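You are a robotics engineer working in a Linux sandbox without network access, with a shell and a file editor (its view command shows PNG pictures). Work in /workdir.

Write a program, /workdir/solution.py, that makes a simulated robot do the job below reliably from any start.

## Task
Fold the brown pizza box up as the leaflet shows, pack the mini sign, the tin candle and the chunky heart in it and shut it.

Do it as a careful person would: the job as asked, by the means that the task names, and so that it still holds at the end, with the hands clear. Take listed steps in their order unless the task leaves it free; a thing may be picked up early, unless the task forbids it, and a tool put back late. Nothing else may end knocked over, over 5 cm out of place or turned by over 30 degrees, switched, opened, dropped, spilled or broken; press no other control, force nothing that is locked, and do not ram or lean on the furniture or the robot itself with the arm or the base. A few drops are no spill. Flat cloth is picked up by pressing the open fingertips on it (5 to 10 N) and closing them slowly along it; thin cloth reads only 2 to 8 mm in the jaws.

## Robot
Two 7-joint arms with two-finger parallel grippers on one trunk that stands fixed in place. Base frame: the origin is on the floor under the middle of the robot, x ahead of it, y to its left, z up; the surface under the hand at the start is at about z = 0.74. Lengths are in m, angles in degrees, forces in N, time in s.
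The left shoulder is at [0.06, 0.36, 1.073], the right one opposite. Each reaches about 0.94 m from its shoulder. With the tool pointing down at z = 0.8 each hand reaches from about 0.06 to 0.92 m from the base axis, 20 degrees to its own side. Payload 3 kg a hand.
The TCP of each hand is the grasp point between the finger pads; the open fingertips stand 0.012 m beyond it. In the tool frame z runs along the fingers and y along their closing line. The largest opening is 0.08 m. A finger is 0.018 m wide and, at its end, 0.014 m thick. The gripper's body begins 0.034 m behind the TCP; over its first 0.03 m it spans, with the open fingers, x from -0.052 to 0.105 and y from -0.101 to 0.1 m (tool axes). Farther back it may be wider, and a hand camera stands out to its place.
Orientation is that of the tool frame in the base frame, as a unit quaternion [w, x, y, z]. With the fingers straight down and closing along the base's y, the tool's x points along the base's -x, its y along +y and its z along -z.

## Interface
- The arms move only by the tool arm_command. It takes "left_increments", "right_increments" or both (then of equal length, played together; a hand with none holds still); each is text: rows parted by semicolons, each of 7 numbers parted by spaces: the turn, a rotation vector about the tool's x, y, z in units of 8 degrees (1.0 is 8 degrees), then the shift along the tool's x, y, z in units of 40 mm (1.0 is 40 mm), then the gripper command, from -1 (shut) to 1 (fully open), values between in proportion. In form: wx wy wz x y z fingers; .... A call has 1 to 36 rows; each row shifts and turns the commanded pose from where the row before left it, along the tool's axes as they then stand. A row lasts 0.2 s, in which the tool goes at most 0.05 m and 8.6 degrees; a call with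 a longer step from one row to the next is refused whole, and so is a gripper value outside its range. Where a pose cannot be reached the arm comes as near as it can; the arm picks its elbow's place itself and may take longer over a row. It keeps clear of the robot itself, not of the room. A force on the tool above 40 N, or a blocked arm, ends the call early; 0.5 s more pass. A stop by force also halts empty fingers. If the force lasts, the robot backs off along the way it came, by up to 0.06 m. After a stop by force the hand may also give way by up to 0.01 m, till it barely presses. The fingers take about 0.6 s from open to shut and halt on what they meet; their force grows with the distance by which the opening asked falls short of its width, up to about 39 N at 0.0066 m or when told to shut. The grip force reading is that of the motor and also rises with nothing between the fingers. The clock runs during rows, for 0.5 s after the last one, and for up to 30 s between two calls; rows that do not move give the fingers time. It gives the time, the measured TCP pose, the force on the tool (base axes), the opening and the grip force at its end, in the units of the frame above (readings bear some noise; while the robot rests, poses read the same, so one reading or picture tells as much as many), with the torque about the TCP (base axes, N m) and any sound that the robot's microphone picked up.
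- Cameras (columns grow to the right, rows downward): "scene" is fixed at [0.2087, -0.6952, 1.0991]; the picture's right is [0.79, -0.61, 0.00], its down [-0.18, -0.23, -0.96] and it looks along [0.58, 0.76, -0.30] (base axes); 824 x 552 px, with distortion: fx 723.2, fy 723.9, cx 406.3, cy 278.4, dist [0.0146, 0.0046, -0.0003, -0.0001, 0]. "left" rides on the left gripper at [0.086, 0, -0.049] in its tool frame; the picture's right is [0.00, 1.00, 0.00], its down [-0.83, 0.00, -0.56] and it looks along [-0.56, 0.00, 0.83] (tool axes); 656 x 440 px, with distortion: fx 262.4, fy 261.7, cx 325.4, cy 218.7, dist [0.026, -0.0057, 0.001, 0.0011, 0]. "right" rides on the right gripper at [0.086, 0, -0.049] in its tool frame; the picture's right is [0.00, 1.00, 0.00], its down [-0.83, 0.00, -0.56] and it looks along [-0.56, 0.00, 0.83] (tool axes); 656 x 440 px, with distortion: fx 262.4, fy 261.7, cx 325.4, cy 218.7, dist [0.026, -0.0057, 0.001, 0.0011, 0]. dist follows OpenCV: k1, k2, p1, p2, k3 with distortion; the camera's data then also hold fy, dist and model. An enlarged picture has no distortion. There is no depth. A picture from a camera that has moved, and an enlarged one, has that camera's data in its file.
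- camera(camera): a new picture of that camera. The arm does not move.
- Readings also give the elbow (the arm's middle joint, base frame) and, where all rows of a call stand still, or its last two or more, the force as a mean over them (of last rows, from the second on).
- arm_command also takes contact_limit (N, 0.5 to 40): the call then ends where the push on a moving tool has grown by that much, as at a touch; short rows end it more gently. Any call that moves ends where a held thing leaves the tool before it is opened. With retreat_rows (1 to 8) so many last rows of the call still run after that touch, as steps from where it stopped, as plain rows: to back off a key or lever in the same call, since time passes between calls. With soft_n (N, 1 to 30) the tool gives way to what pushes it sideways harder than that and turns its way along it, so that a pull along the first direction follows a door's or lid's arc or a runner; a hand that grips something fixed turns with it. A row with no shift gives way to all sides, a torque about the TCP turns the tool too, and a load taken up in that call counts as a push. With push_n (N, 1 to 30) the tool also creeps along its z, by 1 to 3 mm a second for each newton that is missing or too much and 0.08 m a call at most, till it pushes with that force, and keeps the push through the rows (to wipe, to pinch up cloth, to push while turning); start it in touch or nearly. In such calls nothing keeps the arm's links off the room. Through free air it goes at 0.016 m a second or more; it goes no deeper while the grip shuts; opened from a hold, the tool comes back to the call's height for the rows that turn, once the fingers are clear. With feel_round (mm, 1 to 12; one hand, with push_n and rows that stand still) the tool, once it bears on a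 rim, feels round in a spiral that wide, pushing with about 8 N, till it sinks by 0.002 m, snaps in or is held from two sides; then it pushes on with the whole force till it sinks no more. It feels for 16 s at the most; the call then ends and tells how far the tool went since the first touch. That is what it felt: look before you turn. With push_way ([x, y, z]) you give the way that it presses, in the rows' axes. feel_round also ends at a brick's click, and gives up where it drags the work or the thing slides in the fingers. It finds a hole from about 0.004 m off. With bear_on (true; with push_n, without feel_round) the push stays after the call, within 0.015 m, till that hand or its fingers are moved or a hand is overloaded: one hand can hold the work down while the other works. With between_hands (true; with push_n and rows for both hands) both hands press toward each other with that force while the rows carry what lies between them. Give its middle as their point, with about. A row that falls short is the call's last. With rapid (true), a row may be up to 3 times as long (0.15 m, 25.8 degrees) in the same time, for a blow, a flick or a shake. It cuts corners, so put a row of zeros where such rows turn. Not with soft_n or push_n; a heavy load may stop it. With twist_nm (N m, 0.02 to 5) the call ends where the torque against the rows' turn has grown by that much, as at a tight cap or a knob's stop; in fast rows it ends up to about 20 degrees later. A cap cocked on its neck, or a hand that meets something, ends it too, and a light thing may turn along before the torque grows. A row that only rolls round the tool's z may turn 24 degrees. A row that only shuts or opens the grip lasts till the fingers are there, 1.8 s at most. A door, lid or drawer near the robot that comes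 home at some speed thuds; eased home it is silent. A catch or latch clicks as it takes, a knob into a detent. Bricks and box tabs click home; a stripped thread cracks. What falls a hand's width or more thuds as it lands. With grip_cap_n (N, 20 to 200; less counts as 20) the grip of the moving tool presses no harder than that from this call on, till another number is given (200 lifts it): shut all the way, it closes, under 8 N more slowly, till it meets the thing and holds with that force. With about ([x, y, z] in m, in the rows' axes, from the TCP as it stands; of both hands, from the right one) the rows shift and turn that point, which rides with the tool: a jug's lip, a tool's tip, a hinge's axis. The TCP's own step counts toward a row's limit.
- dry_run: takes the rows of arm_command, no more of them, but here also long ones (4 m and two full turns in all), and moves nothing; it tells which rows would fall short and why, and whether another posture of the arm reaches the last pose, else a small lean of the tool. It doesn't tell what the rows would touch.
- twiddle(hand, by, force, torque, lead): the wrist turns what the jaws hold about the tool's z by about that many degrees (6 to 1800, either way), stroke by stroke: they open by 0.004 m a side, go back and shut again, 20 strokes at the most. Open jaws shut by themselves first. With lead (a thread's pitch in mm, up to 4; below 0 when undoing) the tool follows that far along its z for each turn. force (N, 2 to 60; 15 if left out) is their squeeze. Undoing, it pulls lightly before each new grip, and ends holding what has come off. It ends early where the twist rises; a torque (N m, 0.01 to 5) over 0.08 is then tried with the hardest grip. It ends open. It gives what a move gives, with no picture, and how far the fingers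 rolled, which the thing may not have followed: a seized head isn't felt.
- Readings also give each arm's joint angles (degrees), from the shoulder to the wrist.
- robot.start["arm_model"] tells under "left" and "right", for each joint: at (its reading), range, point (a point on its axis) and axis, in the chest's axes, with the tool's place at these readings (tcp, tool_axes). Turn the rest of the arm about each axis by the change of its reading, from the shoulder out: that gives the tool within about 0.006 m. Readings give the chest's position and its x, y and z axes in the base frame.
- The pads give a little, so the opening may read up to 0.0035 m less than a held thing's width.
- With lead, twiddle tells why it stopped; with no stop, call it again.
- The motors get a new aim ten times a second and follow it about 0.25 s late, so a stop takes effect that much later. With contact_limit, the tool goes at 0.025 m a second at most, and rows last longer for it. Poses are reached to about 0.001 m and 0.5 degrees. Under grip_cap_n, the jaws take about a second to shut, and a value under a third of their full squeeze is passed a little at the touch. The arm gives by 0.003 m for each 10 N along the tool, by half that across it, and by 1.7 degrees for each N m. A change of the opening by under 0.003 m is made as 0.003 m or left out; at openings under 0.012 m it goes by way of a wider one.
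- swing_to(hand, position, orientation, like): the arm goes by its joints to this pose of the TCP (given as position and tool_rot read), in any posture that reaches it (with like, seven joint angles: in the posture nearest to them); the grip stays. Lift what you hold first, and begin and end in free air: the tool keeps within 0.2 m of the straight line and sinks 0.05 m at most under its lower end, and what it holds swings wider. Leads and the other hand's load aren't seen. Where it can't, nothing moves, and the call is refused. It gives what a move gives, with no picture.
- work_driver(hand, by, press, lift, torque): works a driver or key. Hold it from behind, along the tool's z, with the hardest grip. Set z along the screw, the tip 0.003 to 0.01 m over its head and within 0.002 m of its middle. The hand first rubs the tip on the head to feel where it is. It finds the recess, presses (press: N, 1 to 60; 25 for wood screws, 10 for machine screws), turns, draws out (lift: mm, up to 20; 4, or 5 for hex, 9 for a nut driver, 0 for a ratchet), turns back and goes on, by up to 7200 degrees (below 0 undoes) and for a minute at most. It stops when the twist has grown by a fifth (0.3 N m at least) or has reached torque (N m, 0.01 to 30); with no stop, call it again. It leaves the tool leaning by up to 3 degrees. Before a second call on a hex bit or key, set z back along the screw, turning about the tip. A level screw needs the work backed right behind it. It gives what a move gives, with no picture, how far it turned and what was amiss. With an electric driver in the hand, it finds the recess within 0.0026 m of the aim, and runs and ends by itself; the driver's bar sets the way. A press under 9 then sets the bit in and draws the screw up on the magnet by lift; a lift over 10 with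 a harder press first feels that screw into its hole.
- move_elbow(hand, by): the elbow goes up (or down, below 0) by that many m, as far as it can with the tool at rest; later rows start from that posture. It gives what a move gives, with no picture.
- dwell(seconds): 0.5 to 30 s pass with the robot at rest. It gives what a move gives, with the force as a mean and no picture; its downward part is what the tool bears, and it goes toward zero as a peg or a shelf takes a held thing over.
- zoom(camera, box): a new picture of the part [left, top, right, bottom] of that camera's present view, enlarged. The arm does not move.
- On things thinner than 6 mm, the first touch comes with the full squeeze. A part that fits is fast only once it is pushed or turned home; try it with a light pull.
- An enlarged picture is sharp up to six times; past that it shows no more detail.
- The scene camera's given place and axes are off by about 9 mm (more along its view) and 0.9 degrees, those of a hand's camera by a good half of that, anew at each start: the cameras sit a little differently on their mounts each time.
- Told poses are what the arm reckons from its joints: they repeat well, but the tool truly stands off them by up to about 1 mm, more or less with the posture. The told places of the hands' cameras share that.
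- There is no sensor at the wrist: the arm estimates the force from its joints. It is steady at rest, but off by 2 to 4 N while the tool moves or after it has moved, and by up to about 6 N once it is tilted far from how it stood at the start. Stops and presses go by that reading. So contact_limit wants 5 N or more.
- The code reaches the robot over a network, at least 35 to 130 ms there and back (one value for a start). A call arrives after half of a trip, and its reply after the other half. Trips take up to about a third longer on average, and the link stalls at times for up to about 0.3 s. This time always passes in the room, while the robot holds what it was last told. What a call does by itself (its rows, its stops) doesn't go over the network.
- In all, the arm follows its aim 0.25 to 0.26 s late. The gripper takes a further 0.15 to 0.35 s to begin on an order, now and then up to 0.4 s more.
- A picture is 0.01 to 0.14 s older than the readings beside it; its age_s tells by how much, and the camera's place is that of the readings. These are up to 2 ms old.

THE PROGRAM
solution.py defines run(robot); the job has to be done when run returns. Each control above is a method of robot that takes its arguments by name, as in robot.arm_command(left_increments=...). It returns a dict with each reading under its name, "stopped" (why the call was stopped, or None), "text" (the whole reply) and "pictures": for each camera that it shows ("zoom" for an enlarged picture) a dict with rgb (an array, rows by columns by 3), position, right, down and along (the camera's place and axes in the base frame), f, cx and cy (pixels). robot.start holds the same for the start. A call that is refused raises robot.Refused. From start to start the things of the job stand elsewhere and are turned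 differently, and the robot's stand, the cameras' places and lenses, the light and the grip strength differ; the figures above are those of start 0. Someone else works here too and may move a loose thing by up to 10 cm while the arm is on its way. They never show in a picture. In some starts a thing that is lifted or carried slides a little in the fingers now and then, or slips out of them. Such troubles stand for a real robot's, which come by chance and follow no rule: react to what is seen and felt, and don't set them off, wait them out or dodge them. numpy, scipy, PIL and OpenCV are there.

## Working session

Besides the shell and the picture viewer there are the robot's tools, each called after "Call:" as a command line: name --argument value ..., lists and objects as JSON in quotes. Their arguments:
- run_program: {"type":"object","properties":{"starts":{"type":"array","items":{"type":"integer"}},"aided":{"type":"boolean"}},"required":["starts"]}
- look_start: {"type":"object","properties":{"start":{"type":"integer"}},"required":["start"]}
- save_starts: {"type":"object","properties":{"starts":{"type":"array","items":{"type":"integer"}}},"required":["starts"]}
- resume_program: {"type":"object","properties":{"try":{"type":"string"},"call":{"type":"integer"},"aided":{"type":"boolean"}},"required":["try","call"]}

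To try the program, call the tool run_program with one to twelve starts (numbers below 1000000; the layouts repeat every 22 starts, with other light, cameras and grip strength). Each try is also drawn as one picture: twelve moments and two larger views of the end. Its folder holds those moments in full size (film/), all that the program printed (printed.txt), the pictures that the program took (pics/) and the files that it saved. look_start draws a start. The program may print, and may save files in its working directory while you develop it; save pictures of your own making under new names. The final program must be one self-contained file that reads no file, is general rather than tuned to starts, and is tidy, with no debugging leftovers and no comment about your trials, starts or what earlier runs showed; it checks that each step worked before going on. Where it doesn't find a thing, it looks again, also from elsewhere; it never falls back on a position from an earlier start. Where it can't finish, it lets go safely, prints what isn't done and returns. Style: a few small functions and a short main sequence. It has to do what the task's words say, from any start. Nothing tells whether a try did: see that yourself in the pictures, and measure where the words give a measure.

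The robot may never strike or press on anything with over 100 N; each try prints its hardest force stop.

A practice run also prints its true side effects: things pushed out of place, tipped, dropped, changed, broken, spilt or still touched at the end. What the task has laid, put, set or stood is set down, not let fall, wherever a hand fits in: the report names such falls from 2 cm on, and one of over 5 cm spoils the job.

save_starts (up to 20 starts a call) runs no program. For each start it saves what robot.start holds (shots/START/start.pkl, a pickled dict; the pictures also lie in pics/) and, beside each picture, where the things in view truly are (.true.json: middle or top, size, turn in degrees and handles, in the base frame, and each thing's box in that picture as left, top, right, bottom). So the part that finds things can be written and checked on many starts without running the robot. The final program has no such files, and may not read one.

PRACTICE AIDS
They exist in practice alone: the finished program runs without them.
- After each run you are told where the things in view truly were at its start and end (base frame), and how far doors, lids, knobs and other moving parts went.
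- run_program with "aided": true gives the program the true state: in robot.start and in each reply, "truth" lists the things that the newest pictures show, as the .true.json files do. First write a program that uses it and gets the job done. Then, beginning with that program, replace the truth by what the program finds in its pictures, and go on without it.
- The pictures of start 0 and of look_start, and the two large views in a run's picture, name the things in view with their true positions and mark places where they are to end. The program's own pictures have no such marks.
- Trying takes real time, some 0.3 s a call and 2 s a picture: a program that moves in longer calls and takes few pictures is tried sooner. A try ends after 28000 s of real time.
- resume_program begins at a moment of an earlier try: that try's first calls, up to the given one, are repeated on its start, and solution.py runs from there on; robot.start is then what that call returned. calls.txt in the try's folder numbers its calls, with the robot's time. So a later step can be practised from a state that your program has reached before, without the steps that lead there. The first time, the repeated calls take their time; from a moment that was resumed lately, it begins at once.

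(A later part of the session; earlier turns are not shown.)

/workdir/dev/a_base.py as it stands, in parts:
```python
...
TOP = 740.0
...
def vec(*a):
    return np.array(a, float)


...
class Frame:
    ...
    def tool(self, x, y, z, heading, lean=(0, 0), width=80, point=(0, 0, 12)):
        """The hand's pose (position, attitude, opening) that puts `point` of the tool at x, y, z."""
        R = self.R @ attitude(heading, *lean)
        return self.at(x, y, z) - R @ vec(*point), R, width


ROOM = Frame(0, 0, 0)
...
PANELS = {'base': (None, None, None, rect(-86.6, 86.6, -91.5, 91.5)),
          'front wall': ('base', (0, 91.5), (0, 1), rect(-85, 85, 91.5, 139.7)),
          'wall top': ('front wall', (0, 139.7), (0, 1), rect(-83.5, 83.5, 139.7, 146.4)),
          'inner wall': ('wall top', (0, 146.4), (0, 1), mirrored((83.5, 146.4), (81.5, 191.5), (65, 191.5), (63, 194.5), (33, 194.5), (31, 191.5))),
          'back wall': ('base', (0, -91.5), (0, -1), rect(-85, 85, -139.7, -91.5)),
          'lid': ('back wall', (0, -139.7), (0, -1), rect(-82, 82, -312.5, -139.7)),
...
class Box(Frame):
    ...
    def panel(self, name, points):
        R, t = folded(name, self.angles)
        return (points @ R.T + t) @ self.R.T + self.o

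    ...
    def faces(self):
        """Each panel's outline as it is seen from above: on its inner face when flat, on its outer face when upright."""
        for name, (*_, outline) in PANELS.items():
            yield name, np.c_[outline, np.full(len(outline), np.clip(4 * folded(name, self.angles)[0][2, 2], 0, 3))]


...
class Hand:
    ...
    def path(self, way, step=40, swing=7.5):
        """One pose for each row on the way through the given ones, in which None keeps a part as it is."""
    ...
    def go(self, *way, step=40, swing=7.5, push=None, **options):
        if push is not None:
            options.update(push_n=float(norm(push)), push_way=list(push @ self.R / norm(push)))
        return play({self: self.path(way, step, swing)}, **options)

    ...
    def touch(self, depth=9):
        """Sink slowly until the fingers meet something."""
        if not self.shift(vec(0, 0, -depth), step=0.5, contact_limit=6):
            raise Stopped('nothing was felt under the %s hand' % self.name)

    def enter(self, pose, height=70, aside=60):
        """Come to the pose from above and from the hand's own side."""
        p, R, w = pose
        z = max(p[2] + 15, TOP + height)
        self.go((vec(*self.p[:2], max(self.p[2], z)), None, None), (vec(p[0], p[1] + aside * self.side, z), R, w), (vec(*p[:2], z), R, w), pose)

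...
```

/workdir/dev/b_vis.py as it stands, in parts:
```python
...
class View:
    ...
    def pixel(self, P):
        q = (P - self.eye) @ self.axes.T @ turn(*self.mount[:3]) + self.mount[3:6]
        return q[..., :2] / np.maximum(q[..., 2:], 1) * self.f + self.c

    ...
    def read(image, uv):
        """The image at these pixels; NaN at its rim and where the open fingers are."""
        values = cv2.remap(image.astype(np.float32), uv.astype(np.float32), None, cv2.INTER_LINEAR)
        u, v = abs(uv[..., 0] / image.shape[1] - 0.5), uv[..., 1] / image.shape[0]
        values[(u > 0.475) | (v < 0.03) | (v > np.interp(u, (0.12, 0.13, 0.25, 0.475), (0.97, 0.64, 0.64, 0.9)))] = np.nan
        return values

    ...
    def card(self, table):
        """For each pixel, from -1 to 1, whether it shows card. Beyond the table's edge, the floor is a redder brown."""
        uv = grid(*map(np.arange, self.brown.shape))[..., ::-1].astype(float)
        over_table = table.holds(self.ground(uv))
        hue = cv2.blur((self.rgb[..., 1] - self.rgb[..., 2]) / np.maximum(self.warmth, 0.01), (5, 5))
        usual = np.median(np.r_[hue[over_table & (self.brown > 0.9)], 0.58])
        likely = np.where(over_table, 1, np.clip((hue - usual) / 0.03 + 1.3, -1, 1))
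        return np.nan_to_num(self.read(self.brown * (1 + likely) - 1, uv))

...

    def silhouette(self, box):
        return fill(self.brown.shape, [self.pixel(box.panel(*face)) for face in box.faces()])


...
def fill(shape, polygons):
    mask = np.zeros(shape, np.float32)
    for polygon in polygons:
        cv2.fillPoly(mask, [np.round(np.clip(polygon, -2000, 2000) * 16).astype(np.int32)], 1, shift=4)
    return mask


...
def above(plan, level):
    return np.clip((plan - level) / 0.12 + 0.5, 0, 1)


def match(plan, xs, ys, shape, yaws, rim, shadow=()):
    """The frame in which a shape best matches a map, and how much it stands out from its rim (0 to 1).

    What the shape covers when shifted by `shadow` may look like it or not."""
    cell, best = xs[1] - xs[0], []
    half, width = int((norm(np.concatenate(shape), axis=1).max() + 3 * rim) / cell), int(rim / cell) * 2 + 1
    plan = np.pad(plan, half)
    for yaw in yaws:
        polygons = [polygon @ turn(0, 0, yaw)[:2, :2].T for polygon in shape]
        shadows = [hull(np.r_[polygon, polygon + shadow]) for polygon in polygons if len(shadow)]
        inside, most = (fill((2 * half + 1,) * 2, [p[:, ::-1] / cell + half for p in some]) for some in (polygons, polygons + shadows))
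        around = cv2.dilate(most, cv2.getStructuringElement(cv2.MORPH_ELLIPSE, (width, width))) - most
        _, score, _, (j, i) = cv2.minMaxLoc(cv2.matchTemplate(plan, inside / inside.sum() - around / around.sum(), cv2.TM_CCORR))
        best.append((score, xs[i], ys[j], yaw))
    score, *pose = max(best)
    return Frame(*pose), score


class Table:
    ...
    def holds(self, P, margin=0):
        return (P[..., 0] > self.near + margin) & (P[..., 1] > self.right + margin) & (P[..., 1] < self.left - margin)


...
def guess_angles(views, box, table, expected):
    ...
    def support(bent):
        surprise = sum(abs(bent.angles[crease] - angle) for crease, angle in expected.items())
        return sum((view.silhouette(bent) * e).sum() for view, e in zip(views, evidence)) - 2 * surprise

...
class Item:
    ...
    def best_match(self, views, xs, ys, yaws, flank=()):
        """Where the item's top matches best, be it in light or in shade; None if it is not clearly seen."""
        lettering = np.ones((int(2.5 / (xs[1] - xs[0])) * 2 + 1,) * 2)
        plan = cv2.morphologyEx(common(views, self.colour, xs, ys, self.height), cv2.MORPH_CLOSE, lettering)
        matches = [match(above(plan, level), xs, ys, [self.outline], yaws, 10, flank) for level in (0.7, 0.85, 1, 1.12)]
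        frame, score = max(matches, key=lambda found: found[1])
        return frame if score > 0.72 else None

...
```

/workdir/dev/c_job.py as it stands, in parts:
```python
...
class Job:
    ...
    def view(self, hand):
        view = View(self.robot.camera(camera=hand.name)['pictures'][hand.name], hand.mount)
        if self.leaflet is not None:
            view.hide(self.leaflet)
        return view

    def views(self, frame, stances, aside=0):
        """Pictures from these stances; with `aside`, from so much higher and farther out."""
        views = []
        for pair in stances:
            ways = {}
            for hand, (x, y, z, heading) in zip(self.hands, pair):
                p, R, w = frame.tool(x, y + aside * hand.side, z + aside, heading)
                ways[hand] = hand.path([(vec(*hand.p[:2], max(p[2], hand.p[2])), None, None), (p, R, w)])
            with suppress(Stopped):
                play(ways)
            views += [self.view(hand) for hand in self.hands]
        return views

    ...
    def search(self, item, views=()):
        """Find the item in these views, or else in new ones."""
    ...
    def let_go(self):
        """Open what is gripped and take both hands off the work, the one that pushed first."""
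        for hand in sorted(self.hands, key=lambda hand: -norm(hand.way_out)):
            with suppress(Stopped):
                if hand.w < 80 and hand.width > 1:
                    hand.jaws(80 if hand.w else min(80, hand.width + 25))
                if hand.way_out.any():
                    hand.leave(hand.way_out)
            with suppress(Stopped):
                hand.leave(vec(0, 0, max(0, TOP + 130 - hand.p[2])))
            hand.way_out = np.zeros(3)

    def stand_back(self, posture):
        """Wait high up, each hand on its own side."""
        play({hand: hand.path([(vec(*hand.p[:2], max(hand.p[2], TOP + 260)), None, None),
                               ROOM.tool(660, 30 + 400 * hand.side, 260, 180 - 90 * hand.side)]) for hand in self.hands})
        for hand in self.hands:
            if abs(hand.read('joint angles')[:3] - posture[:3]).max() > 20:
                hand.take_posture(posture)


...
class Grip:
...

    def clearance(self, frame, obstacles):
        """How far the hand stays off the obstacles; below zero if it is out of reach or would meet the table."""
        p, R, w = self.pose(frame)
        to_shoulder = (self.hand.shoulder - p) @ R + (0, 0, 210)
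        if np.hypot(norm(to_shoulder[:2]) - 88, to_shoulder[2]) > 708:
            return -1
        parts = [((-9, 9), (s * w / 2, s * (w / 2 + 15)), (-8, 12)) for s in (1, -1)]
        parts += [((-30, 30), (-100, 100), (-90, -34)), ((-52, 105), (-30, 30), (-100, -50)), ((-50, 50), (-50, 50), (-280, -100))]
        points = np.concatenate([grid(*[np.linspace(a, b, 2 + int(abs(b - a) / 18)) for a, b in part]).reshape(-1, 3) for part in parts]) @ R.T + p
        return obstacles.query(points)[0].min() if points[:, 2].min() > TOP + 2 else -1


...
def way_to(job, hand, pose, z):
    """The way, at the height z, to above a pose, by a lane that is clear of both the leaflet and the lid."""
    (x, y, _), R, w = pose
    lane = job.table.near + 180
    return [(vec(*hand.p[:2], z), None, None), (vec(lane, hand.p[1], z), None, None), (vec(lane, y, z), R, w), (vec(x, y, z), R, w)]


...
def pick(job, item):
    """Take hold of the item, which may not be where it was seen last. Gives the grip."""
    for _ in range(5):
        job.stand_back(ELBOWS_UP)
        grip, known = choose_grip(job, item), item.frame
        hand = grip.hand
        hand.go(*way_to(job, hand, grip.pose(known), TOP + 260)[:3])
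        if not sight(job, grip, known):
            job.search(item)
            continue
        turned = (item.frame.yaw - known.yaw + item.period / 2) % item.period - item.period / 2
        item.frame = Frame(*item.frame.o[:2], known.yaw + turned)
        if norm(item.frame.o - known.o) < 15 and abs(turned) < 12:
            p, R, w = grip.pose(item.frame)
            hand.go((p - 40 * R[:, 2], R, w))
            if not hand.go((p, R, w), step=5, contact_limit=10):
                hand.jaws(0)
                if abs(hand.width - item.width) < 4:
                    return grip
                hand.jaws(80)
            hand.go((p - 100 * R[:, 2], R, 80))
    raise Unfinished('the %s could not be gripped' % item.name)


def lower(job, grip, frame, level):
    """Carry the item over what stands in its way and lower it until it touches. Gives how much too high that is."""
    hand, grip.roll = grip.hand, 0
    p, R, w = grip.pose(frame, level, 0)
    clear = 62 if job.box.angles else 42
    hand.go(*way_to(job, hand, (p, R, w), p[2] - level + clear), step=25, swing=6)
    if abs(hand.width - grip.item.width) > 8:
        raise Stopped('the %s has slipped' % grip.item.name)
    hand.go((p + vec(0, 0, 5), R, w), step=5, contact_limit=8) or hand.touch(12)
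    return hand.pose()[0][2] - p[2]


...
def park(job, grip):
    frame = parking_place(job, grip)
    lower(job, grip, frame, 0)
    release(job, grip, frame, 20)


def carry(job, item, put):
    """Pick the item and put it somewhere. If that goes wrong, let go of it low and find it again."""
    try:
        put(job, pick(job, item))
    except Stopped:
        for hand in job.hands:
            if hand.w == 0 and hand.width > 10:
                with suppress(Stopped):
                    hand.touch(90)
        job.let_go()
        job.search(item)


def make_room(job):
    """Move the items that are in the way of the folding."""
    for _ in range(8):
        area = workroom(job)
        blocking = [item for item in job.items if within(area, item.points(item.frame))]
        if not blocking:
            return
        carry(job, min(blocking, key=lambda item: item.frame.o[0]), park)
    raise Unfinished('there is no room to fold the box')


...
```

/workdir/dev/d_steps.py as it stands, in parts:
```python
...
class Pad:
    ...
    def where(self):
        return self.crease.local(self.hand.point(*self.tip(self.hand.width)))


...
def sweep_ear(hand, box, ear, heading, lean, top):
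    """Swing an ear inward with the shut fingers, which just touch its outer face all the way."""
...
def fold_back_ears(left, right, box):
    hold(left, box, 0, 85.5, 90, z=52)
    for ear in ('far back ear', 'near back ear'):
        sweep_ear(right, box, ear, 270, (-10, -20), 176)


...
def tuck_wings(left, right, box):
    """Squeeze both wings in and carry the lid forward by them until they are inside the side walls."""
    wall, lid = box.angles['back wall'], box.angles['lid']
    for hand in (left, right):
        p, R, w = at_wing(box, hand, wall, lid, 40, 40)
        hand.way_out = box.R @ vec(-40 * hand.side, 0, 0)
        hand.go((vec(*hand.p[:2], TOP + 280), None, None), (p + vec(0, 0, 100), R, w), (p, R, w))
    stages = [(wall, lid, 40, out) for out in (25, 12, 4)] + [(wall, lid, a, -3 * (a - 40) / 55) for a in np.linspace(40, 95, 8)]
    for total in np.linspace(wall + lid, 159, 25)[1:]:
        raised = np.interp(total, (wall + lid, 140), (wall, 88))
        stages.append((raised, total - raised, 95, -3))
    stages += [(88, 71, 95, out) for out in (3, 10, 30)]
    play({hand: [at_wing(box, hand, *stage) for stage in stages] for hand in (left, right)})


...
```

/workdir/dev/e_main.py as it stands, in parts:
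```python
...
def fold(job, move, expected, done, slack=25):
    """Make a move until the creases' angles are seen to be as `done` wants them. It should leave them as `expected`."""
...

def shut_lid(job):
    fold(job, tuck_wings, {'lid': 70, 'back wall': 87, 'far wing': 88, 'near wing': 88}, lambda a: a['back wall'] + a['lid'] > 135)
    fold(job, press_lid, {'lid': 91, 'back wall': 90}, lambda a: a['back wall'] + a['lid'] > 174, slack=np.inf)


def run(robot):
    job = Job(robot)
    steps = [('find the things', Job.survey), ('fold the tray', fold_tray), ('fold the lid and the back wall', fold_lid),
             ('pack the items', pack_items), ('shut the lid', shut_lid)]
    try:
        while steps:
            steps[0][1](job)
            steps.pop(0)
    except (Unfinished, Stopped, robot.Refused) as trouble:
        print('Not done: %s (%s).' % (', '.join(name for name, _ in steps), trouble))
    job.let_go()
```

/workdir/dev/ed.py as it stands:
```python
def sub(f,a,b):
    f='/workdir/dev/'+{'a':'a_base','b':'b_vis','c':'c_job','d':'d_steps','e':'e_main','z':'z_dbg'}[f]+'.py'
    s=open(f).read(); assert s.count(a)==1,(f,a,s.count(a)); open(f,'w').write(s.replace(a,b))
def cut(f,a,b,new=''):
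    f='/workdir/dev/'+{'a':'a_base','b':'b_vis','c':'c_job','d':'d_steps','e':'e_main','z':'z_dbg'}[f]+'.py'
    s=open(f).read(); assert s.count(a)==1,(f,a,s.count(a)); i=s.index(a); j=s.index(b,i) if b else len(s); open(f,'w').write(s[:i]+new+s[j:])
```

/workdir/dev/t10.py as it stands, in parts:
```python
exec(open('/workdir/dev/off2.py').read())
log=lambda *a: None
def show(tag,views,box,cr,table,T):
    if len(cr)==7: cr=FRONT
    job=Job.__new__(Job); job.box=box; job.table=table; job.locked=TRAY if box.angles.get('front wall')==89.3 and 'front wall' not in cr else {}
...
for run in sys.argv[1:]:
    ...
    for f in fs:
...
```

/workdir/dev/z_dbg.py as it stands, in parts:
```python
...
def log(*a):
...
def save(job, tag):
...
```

```bash
cd /workdir/runs/124_start14/pics; ls | awk -F_ '{print $1"_"$2}' | grep png | tail -26 | tr '\n' ' '; python - <<'E'
from PIL import Image
import glob
fs=sorted(glob.glob('*_left.png'),key=lambda f:int(f.split('_')[0]))
sel=[fs[-4],fs[-3]]
im=Image.new('RGB',(1312,440))
for i,f in enumerate(sel): im.paste(Image.open(f),(656*i,0))
im.save('/tmp/v.png'); print(sel)
E
```

```text
361_right.png 363_left.png 364_right.png 366_left.png 367_right.png 372_left.png 373_right.png 375_left.png 376_right.png 378_left.png 379_right.png 386_left.png 391_left.png 396_left.png 411_left.png 413_left.png 414_right.png 419_left.png 421_left.png 422_right.png 424_left.png 425_right.png 431_left.png 436_left.png 441_left.png 446_left.png ['431_left.png', '436_left.png']
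```

View /tmp/v.png

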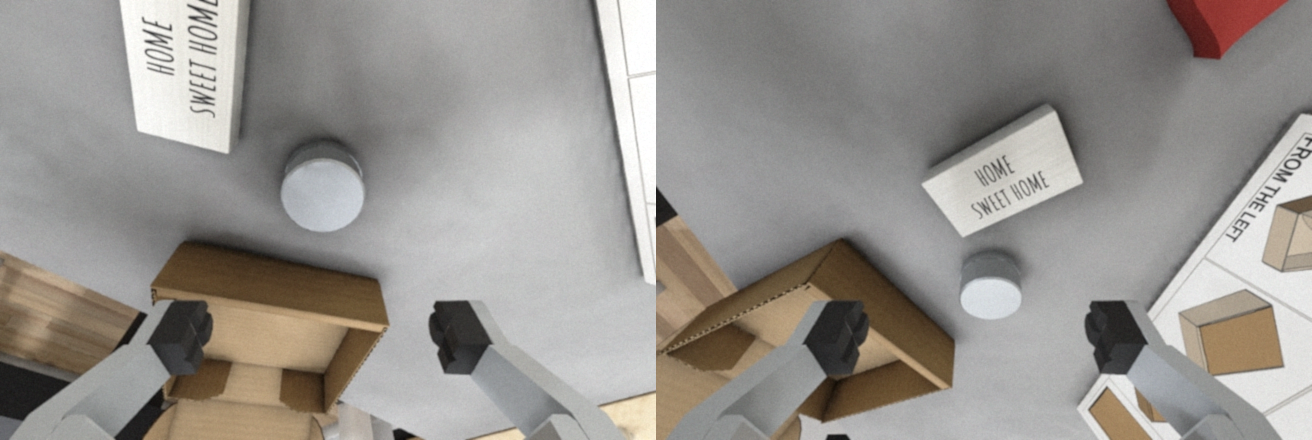

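```bash
cd /workdir; python3 - <<'E'
exec(open('/workdir/dev/ed.py').read())
sub('c', 'lane = job.table.near + 180', 'lane = job.table.near + 115')
sub('a', '''    def enter(self, pose''', '''    def above(self, height):
        """The pose at least this high over the present one, and nearer the shoulder if the arm is stretched."""
        out = (self.p - self.shoulder)[:2]
        return vec(*self.shoulder[:2] + out * min(1, 740 / norm(out)), max(self.p[2], TOP + height)), None, None

    def enter(self, pose''')
sub('c', '''                p, R, w = frame.tool(x, y + aside * hand.side, z + aside, heading)
                ways[hand] = hand.path([(vec(*hand.p[:2], max(p[2], hand.p[2])), None, None), (p, R, w)])
''', '''                ways[hand] = hand.path([hand.above(z + aside), frame.tool(x, y + aside * hand.side, z + aside, heading)])
''')
sub('c', '''hand.path([(vec(*hand.p[:2], max(hand.p[2], TOP + 260)), None, None),
                               ROOM.tool''', '''hand.path([hand.above(260), ROOM.tool''')
sub('d', "hand.go((vec(*hand.p[:2], TOP + 280), None, None), (p + vec(0, 0, 100), R, w), (p, R, w))", "hand.go(hand.above(280), (p + vec(0, 0, 100), R, w), (p, R, w))")
sub('c', 'if hand.w < 80 and hand.width > 1:', 'if hand.w < 45 and hand.width > 1:')
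sub('d', '''    for ear in ('far back ear', 'near back ear'):
        sweep_ear(right, box, ear, 270, (-10, -20), 176)''', '''    for ear, lean in (('far back ear', -10), ('near back ear', 6)):
        sweep_ear(right, box, ear, 270, (lean, -20), 176)''')
sub('b', '''the floor is a redder brown."""''', '''the floor is a redder, paler brown."""''')
sub('b', '''        hue = cv2.blur((self.rgb[..., 1] - self.rgb[..., 2]) / np.maximum(self.warmth, 0.01), (5, 5))
        usual = np.median(np.r_[hue[over_table & (self.brown > 0.9)], 0.58])
        likely = np.where(over_table, 1, np.clip((hue - usual) / 0.03 + 1.3, -1, 1))''', '''        tone = cv2.blur((self.rgb[..., 1] - self.rgb[..., 2]) / np.maximum(self.warmth, 0.01) + 0.17 * self.warmth / self.rgb.mean(2), (5, 5))
        usual = np.median(np.r_[tone[over_table & (self.brown > 0.9)], 0.64])
        likely = np.where(over_table, 1, np.clip((tone - usual) / 0.025 + 1.3, -1, 1))''')
sub('b', '''    def silhouette(self, box):
        return fill(self.brown.shape, [self.pixel(box.panel(*face)) for face in box.faces()])''', '''    def silhouette(self, box, panels=PANELS):
        return fill(self.brown.shape, [self.pixel(box.panel(name, face)) for name, face in box.faces() if name in panels])''')
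sub('b', '''        return sum((view.silhouette(bent) * e).sum() for view, e in zip(views, evidence)) - 2 * surprise''', '''        # Packed items that show speak against a lid over them.
        return sum((view.silhouette(bent) * e + view.silhouette(bent, ['lid']) * np.minimum(e, 0)).sum() for view, e in zip(views, evidence)) - 2 * surprise''')
sub('b', 'def match(plan, xs, ys, shape, yaws, rim, shadow=()):', 'def match(plan, xs, ys, shape, yaws, rim, shadow=(), rim_weight=1):')
sub('b', 'inside / inside.sum() - around / around.sum()', 'inside / inside.sum() - rim_weight * around / around.sum()')
sub('b', 'yaws, 10, flank) for level', 'yaws, 10, flank, 2) for level')
sub('b', 'return frame if score > 0.72 else None', 'return frame if score > 0.64 else None')
sub('c', 'if abs(hand.width - item.width) < 4:', 'if abs(hand.width - item.width) < 2.5:')
cut('c', 'def carry(job', 'def make_room', '''def carry(job, item, put):
    """Pick the item and put it somewhere. If that goes wrong, set it aside or let go of it low, and find it again."""
    with suppress(Stopped):
        grip = pick(job, item)
        with suppress(Stopped):
            return put(job, grip)
        if grip.holds():
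            with suppress(Stopped):
                return park(job, grip)
            grip.hand.touch(90)
    job.let_go()
    job.search(item)


''')
sub('c', '''    def clearance(self''', '''    def holds(self):
        return self.hand.w == 0 and abs(self.hand.width - self.item.width) < 8

    def clearance(self''')
sub('c', 'if abs(hand.width - grip.item.width) > 8:', 'if not grip.holds():')
sub('d', '''    for total in np.linspace(wall + lid, 159, 25)[1:]:
        raised = np.interp(total, (wall + lid, 140), (wall, 88))''', '''    for total in np.r_[np.arange(wall + lid, 110, -4), np.linspace(min(wall + lid, 110), 159, 25)[1:]]:
        raised = np.interp(total, (min(wall + lid, 139), 140), (wall, 88))''')
E
cat dev/t9.py; sh dev/build dbg; (python dev/t10.py 124_start6 124_start10 > /tmp/a.txt &  python dev/t10.py 124_start14 114_start12 118_start6 > /tmp/b.txt; wait); cat /tmp/a.txt /tmp/b.txt | cut -c1-120
```

```text
exec(open('/workdir/dev/t8.py').read().split("if __name__")[0])
for k,views,M,T in surveys():
    box=fit_box(views,find_box(views,{}),mounts=list(M.values()))
    table=Table(views,box)
    L=find_leaflet(views,box,table); print(k,vec(table.near,table.right,table.left),L[0],L[-23])
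    D['T']=T
    for v in views: v.hide(L)
    for it in things_to_pack():
        r=[it.find(some,table) and item_err(it).split('err')[-1] for some in (*zip(views),views)]
        print('   ',it.name,r, it.frame and it.gone(views))
124_start6/look_34 [ 0.7  0.9 -0.5]  0.8s
124_start6/look_45 [ 0.6  0.8 -0.4]  0.7s
124_start6/look_78 [ 0.5  0.7 -0.5] fs=88(87) ffe=-36(-38) fbe=-37() 1.3s
124_start6/look_94 [ 0.4  0.5 -0.6] ns=87(87) nfe=-36(-37) nbe=-34() 1.7s
124_start6/look_109 [ 0.6  0.9 -0.5] ffe=71(74) nfe=68(73) 1.4s
124_start6/look_138 [ 0.6  0.7 -0.3] wt=18(16) FW=15(12) iw=-7(1) 2.0s
124_start6/look_165 [ 1.9  0.3 -0.8] FW=86(89) wt=91(87) iw=89(92) 1.8s
124_start6/look_181 [-0.2  0.4 -0.2] fbe=91() nbe=90() 1.1s
124_start6/look_213 [ 0.1  0.2 -0.6] fw=51(53) 1.0s
124_start6/look_227 [ 0.3  0.4 -0.6]  0.9s
124_start6/look_245 [ 0.2  0.3 -0.6] nw=45(50) 1.1s
124_start6/look_269 [ 0.7  2.4 -0.2] flap=91(95) 1.2s
124_start6/look_284 [ 0.3  1.  -0.4] bw=16() lid=-2(-1) 1.4s
124_start6/look_299 [1.  1.2 0.2] bw=37() lid=19(17) 1.5s
124_start6/look_313 [ 0.6 -0.1 -0.1]  1.3s
124_start6/look_332 [0.2 0.3 0.1]  1.3s
124_start6/look_352 [ 0.4  0.5 -0. ]  1.3s
124_start6/look_371 [ 0.2  0.3 -0.1]  1.3s
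124_start6/look_390 [ 0.5  0.2 -0.1]  1.3s
124_start6/look_404 [-0.2  0.3 -0.6] lid=68(69) bw=91() fw=49(87) nw=88(87) 1.6s
124_start6/look_420 [ 1.2 -0.3 -0.5] lid=87(92) bw=92() 1.4s
124_start6/look_435 [ 0.8 -0.5 -0.8] lid=87(92) bw=92() 1.4s
124_start6/look_449 [ 0.8 -0.2 -0.7] lid=86(92) bw=92() 1.4s
124_start6/look_463 [ 0.9 -0.5 -0.7] lid=86(92) bw=92() 1.4s
124_start10/look_51 [-0.6  0.5  0.1]  0.7s
124_start10/look_61 [-0.4  0.3 -0.1]  0.7s
124_start10/look_94 [-0.6  0.5 -0.1] fs=88(88) ffe=-38(-39) fbe=-37() 1.3s
124_start10/look_110 [-0.6  0.1  0.2] ns=84(87) nfe=-36(-36) nbe=-34() 1.6s
124_start10/look_125 [-0.6 -0.4  0.2] ffe=74(73) nfe=72(72) 1.5s
124_start10/look_154 [-0.4 -0.2 -0.1] wt=19(23) FW=10(6) iw=-2(1) 1.6s
124_start10/look_180 [ 1.  -0.4 -0.1] FW=90(89) wt=91(87) iw=89(92) 1.9s
124_start10/look_195 [-0.9 -0.6  0. ] fbe=90() nbe=90() 1.1s
124_start10/look_209 [-0.6  0.6  0.2]  0.9s
124_start10/look_243 [-0.8  0.   0.1] fw=54(55) 1.1s
124_start10/look_260 [-0.6  0.6  0.3] nw=47(50) 1.1s
124_start10/look_284 [-0.7  0.6  0.1] flap=88(94) 1.3s
124_start10/look_299 [-1.   0.3 -0.1] bw=18() lid=-3(-1) 1.5s
124_start10/look_314 [-1.  -0.2  0.3] bw=37() lid=19(17) 1.5s
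124_start10/look_328 [-0.1 -0.8  0.7]  1.3s
124_start10/look_347 [ 0.3 -0.8  0.5]  1.3s
124_start10/look_367 [ 0.  -0.5  0.7]  1.3s
124_start10/look_387 [ 0.1 -0.9  0.6]  1.3s
124_start10/look_406 [ 0.3 -0.7  0.6]  1.3s
124_start10/look_420 [ 0.2 -0.8 -0. ] lid=73(74) bw=86() fw=87(87) nw=88(87) 1.8s
124_start10/look_436 [ 0.3 -0.5  0. ] lid=88(92) bw=90() 1.4s
124_start14/look_17 [-1.3 -1.7  0.4]  0.8s
124_start14/look_27 [-1.6 -0.8  0.3]  0.8s
124_start14/look_60 [-1.6 -0.9  0.5] fs=88(86) ffe=-35(-36) fbe=-35() 1.4s
124_start14/look_77 [-1.5 -2.   0.3] ns=88(86) nfe=-37(-36) nbe=-20() 1.7s
124_start14/look_92 [-1.  -1.2  0.5] ffe=68(73) nfe=69(74) 1.6s
124_start14/look_121 [-1.2 -1.1  0.2] wt=10(24) FW=14(4) iw=-5(3) 1.9s
124_start14/look_145 [ 0.2 -1.6  0.2] FW=87(89) wt=91(88) iw=89(91) 1.9s
124_start14/look_159 [-1.1 -1.5  0.4] fbe=90() nbe=90() 1.1s
124_start14/look_185 [-1.3 -1.1  0.7] fw=51(52) 1.0s
124_start14/look_201 [-1.3 -1.1  0.7] nw=49(51) 1.1s
124_start14/look_224 [-2.  -0.1  0.5] flap=93(94) 1.2s
124_start14/look_239 [-1.2 -1.2  0.2] bw=18() lid=-4(-1) 1.5s
124_start14/look_252 [-1.2  0.3  0.3] bw=40() lid=16(16) 1.4s
124_start14/look_266 [-1.5  0.2  0.8]  1.2s
124_start14/look_285 [-1.3 -0.3  0.7]  1.1s
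124_start14/look_320 [ 0.4 -1.   0.6]  0.8s
124_start14/look_332 [-1.6 -0.5  0.8]  1.2s
124_start14/look_365 [-1.   0.3  0.7]  1.2s
114_start12/look_51 [-0.2 -0.   0.2]  0.7s
114_start12/look_63 [-0.2 -0.1  0.4]  0.8s
114_start12/look_73 [-0.4  0.3  0.4]  0.7s
114_start12/look_97 [-0.9 -0.3  0.4] fs=88(88) ffe=-38(-38) fbe=-36() 1.4s
114_start12/look_113 [-0.9  0.   0. ] ns=85(87) nfe=-38(-37) nbe=-13() 1.8s
114_start12/look_128 [-0.8  0.2  0.2] ffe=72(72) nfe=72(74) 1.5s
114_start12/look_154 [-0.7 -0.4  0.4] wt=14(24) FW=11(5) iw=-4(1) 2.0s
114_start12/look_175 [ 0.1 -0.3  0. ] FW=52(51) wt=45(56) iw=86(46) 1.9s
114_start12/look_187 [-0.6 -0.3  0.5] FW=41(39) wt=49(44) iw=49(56) 1.8s
114_start12/look_199 [-0.3 -0.4  0.6] FW=40(39) wt=48(44) iw=48(54) 1.9s
114_start12/look_210 [-0.4 -0.4  0.4] FW=40(38) wt=50(44) iw=49(56) 1.9s
114_start12/look_213 [-0.3 -0.8  0.4] FW=39(38) wt=49(44) iw=50(56) 2.0s
114_start12/look_216 [-0.2 -1.   0.4] FW=39(38) wt=49(44) iw=50(56) 1.8s
114_start12/look_227 [-0.5 -0.4  0.1] FW=37(36) wt=50(46) iw=50(56) 1.9s
118_start6/look_49 [ 0.3  0.5 -0.5]  0.7s
118_start6/look_60 [ 0.5  0.6 -0.4]  0.7s
118_start6/look_84 [ 0.3  0.7 -0.5] fs=88(87) ffe=-36(-38) fbe=-37() 1.4s
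118_start6/look_100 [ 0.2  0.4 -0.5] ns=87(88) nfe=-36(-38) nbe=-34() 1.8s
118_start6/look_115 [ 0.4  0.6 -0.3] ffe=71(73) nfe=71(73) 1.4s
118_start6/look_141 [ 0.7  0.4 -0.6] wt=19(24) FW=8(4) iw=0(1) 2.0s
118_start6/look_169 [ 1.9  0.1 -1. ] FW=88(90) wt=91(70) iw=89(108) 1.8s
118_start6/look_196 [ 1.1  0.5 -0.6] FW=52(51) wt=52(52) iw=87(64) 1.8s
118_start6/look_223 [ 1.9  0.2 -0.9] FW=88(90) wt=91(70) iw=89(107) 1.8s
118_start6/look_250 [ 1.6  0.4 -0.5] FW=85(89) wt=101(89) iw=89(90) 1.8s
118_start6/look_266 [-0.3  0.9 -0.4] fbe=91() nbe=90() 1.1s
118_start6/look_289 [ 0.4  0.2 -0.3] fw=50(52) 1.1s
118_start6/look_303 [ 0.3  0.5 -0.5]  0.9s
118_start6/look_321 [-0.   0.5 -0.5] nw=45(50) 1.1s
118_start6/look_342 [ 0.5  0.4 -0.4] flap=7(7) 1.1s
118_start6/look_361 [ 0.1  0.1 -0.3] flap=14(14) 1.1s
118_start6/look_375 [ 0.1  0.2 -0.3] flap=14(14) 1.2s
118_start6/look_390 [ 0.1  0.3 -0.4] flap=14(14) 1.2s
```

```bash
cd /workdir; python3 - <<'E'
exec(open('/workdir/dev/ed.py').read())
cut('e', 'def shut_lid', 'def run(', '''def shut_lid(job):
    wings = {'far wing': 88, 'near wing': 88}
    fold(job, tuck_wings, {'lid': 70, 'back wall': 87, **wings}, lambda a: a['back wall'] + a['lid'] > 135)
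    fold(job, press_lid, {'lid': 91, 'back wall': 90, **wings}, lambda a: a['back wall'] + a['lid'] > 174 and min(map(a.get, wings)) > 65, slack=np.inf)


''')
E
time python dev/t9.py 2>&1 | cut -c1-200 | head -50
```

```text
6 [ 454. -388.  430.] [ 860.  -212.8  740. ] [816.  204.8 740. ]
    mini sign [False, '[ 617.4 -326.6   87. ] ', '[ 616.1 -332.3   90. ] ', '[ 616.1 -324.6   87. ] ', '[ 616.1 -324.6   87. ] '] False
    tin candle ['[ 843.5 -317.3    0. ] ', '[ 844.1 -317.8    0. ] ', '[ 844.9 -320.5    0. ] ', '[ 843.  -315.3    0. ] ', '[ 842.9 -315.8    0. ] '] False
    chunky heart [False, False, '[661.  347.7  82.5] ', False, '[661.  347.7  82.5] '] False
2 [ 504.8 -340.   478. ] [ 890.7 -249.9  740. ] [905.3 169.9 740. ]
    mini sign [False, ' [1.4 0.3 0. ]', ' [-0.6 -1.   0. ]', ' [-2.   2.4 -1.5]', ' [1.4 0.3 0. ]'] False
    tin candle [False, ' [ 3.4 -0.8  0. ]', ' [-0.2 -2.9  0. ]', ' [ 1.6 -0.2  0. ]', ' [ 1.6 -0.2  0. ]'] False
    chunky heart [False, False, False, False, ' [-1.2 -2.7 -3.5]'] False
4 [ 505.7 -488.   330. ] [ 881.3 -385.9  740. ] [866.7  33.9 740. ]
    mini sign [False, ' [ 1.9 -1.6  0. ]', ' [  1.9 -10.2  -1.5]', False, ' [-0.3 -0.5 -3. ]'] False
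    tin candle [False, ' [ 1.7 -2.1  0. ]', ' [ 0.4 -2.8  0. ]', ' [ 1.1 -0.8  0. ]', ' [ 1.1 -0.8  0. ]'] False
    chunky heart [False, False, False, False, ' [ 0.7 -0.6 -3.5]'] False
13 [ 505.4 -438.   380. ] [ 930. -174.  740.] [930. 246. 740.]
    mini sign [False, ' [-0.6  0.7  0. ]', ' [-2.6  0.  -1.5]', ' [-0.6  2.1  0. ]', ' [-0.6  2.1  0. ]'] False
    tin candle [' [-1.1  1.   0. ]', ' [0.8 1.  0. ]', False, ' [0.1 1.7 0. ]', ' [0.1 1.7 0. ]'] False
    chunky heart [False, False, ' [ 1.3 -1.2  2. ]', False, ' [ 1.1 -1.2  2. ]'] False
15 [ 454.8 -390.   428. ] [ 808.  -208.8  740. ] [852.  208.8 740. ]
    mini sign [False, ' [ 4.9 -1.6 -0.5]', False, ' [ 1.   0.4 -0.5]', ' [ 1.   0.4 -0.5]'] False
    tin candle [False, ' [-1.2 -1.5  0. ]', ' [-1.9 -2.8  0. ]', ' [-4.5  1.9  0. ]', ' [-1.2 -1.5  0. ]'] False
    chunky heart [False, False, ' [-0.4 -0.3  1. ]', False, ' [-0.4 -0.3  1. ]'] False
19 [ 456. -388.  430.] [ 839.2 -244.   740. ] [780.8 172.  740. ]
    mini sign [False, ' [ 1.4  0.4 -0.5]', ' [ 1.4 -1.7 -0.5]', ' [ 0.7  1.  -0.5]', ' [ 0.7  1.  -0.5]'] False
    tin candle [' [ 3.2 -0.3  0. ]', ' [ 4.4 -0.3  0. ]', False, ' [1.2 1.5 0. ]', ' [1.2 1.5 0. ]'] False
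    chunky heart [False, False, ' [ 0.5 -0.8  0.5]', False, ' [ 0.5 -1.3  0.5]'] False
real	0m41.150s
user	0m48.571s
sys	0m0.200s
```

```bash
cd /workdir; cat > dev/sm.py <<'E'
import sys,glob,re,os
# compact summary of runs: sequence of moves, stops, grips, odd looks
for run in sys.argv[1:]:
  for d in sorted(glob.glob('/workdir/runs/%s_start*'%run)):
    out=[]; last=''
    for l in open(d+'/log.txt'):
        n,rest=l.strip().split(' ',1); n=n.split('/')[0]; r=rest.strip()
        if re.fullmatch(r'\w+',r): out.append(''.join(w[0] for w in r.split('_'))+'@'+n if r!=last else 'AGAIN:'+r+'@'+n); last=r
        elif 'STOP' in r: out.append('['+n+' '+re.sub(r'stopped in |the |force on tool|; commanded.*|\(readings.*|\[array.*','',re.sub('the ','',r))[5:70]+']')
        elif r.startswith('grip'): out.append('{%s %s'%(n,' '.join(r.split()[2:]).replace('room ','r')) +'}')
        elif r.startswith('heard') and 'click' not in r: out.append('<%s %s>'%(n,r[7:40]))
        elif r.startswith('lowered'): out.append('low'+r.split()[1])
        elif r.startswith('bite'): out.append('b')
        elif 'fit failed' in r: out.append('FITFAIL@'+n)
        elif r.startswith('sight') and 'False' in r: out.append('NOSIGHT@'+n)
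        elif r.startswith('searched') and int(n)>8: out.append('search@'+n)
        elif r.startswith('look'):
            m=re.search(r'err \[(.*?)\]',r)
            if m and max(abs(float(x)) for x in m[1].split())>2.6: out.append('ERR@%s[%s]'%(n,m[1]))
            for k,a,b in re.findall(r'(\w+)=(-?\d+)\((-?\d+)\)',r):
                if abs(int(a)-int(b))>16: out.append('ANG@%s:%s=%s(%s)'%(n,k,a,b))
            lastlook=r
    print(os.path.basename(d),' '.join(out).replace('b b','bb').replace('b b','bb'),'| END',lastlook.split(']')[-1], open(d+'/printed.txt').read().strip()[-200:] if os.path.exists(d+'/printed.txt') else '')
E
python dev/sm.py 124; sh dev/build dbg
```

```text
124_start10 {8 heart left h 86 0 0 r195} low-0.2 {25 sign right h 327 0 0 r163} low0.1 d@40 su@51 ffs@61 bbb fns@94 ffe@110 cf@125 bbb rf@154 fbe@180 [190 row 22 (left hand):  passed its limit at 40 N ] st@195 ffw@209 bbb [239 row 1 (left hand):  passed its limit at 40 N ] fnw@243 ff@260 bb ll@284 rb@299 st@314 {330 sign right h 177 0 0 r130} low0.3 {349 candle right h 240 -8 0 r76} low0.2 {370 candle right h 240 0 0 r67} low-0.6 {389 heart left h 82 0 0 r162} low-0.4 tw@406 pl@420 | END  lid=88(92) bw=90() 
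124_start14 d@6 su@17 ffs@27 bbb fns@60 ffe@77 cf@92 bbb rf@121 fbe@145 [154 row 21 (left hand):  passed its limit at 40 N ] ffw@159 bb [181 row 1 (left hand):  passed its limit at 40 N ] fnw@185 ff@201 bb ll@224 rb@239 st@252 {268 sign right h 228 0 0 r47} low-0.1 {287 candle right h 240 0 0 r193} {295 candle right h 240 0 0 r192} {300 candle right h 240 0 0 r134} [307 right hand fell short ] [312 left hand fell short ] [315 left hand fell short ] search@317 [318 left hand fell short ] search@320 [321 left hand fell short ] [324 left hand fell short ] [327 left hand fell short ] search@329 {335 candle left h 45 0 0 r36} {340 candle left h 30 0 0 r9} {345 candle left h 30 0 0 r8} low25.5 low5.3 {367 candle left h 120 0 0 r39} NOSIGHT@370 search@376 {378 candle left h 45 0 0 r34} {383 candle left h 90 0 0 r31} {388 candle left h 45 0 0 r30} {393 candle left h 90 0 0 r30} | END  Not done: pack the items, shut the lid (the tin candle could not be gripped).
124_start6 {8 sign right h 267 0 0 r103} low0.0 d@23 su@34 ffs@45 bbb fns@78 ffe@94 cf@109 bbb rf@138 fbe@165 ffw@181 bbb [209 row 1 (left hand):  passed its limit at 40 N ] st@213 fnw@227 ff@245 bb ll@269 rb@284 st@299 {315 sign right h 267 0 0 r57} low0.2 {334 candle right h 240 0 0 r44} [341 row 4 (right hand): held thing left tool] search@349 {354 candle right h 240 0 0 r43} low0.2 {373 heart left h 82 0 0 r151} low-1.0 tw@390 ANG@404:fw=49(87) pl@404 AGAIN:press_lid@420 ANG@435:lid=72(92) AGAIN:press_lid@435 ANG@449:lid=67(92) AGAIN:press_lid@449 | END  lid=76(92) bw=0() Not done: shut the lid ("press lid" did not work).
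```

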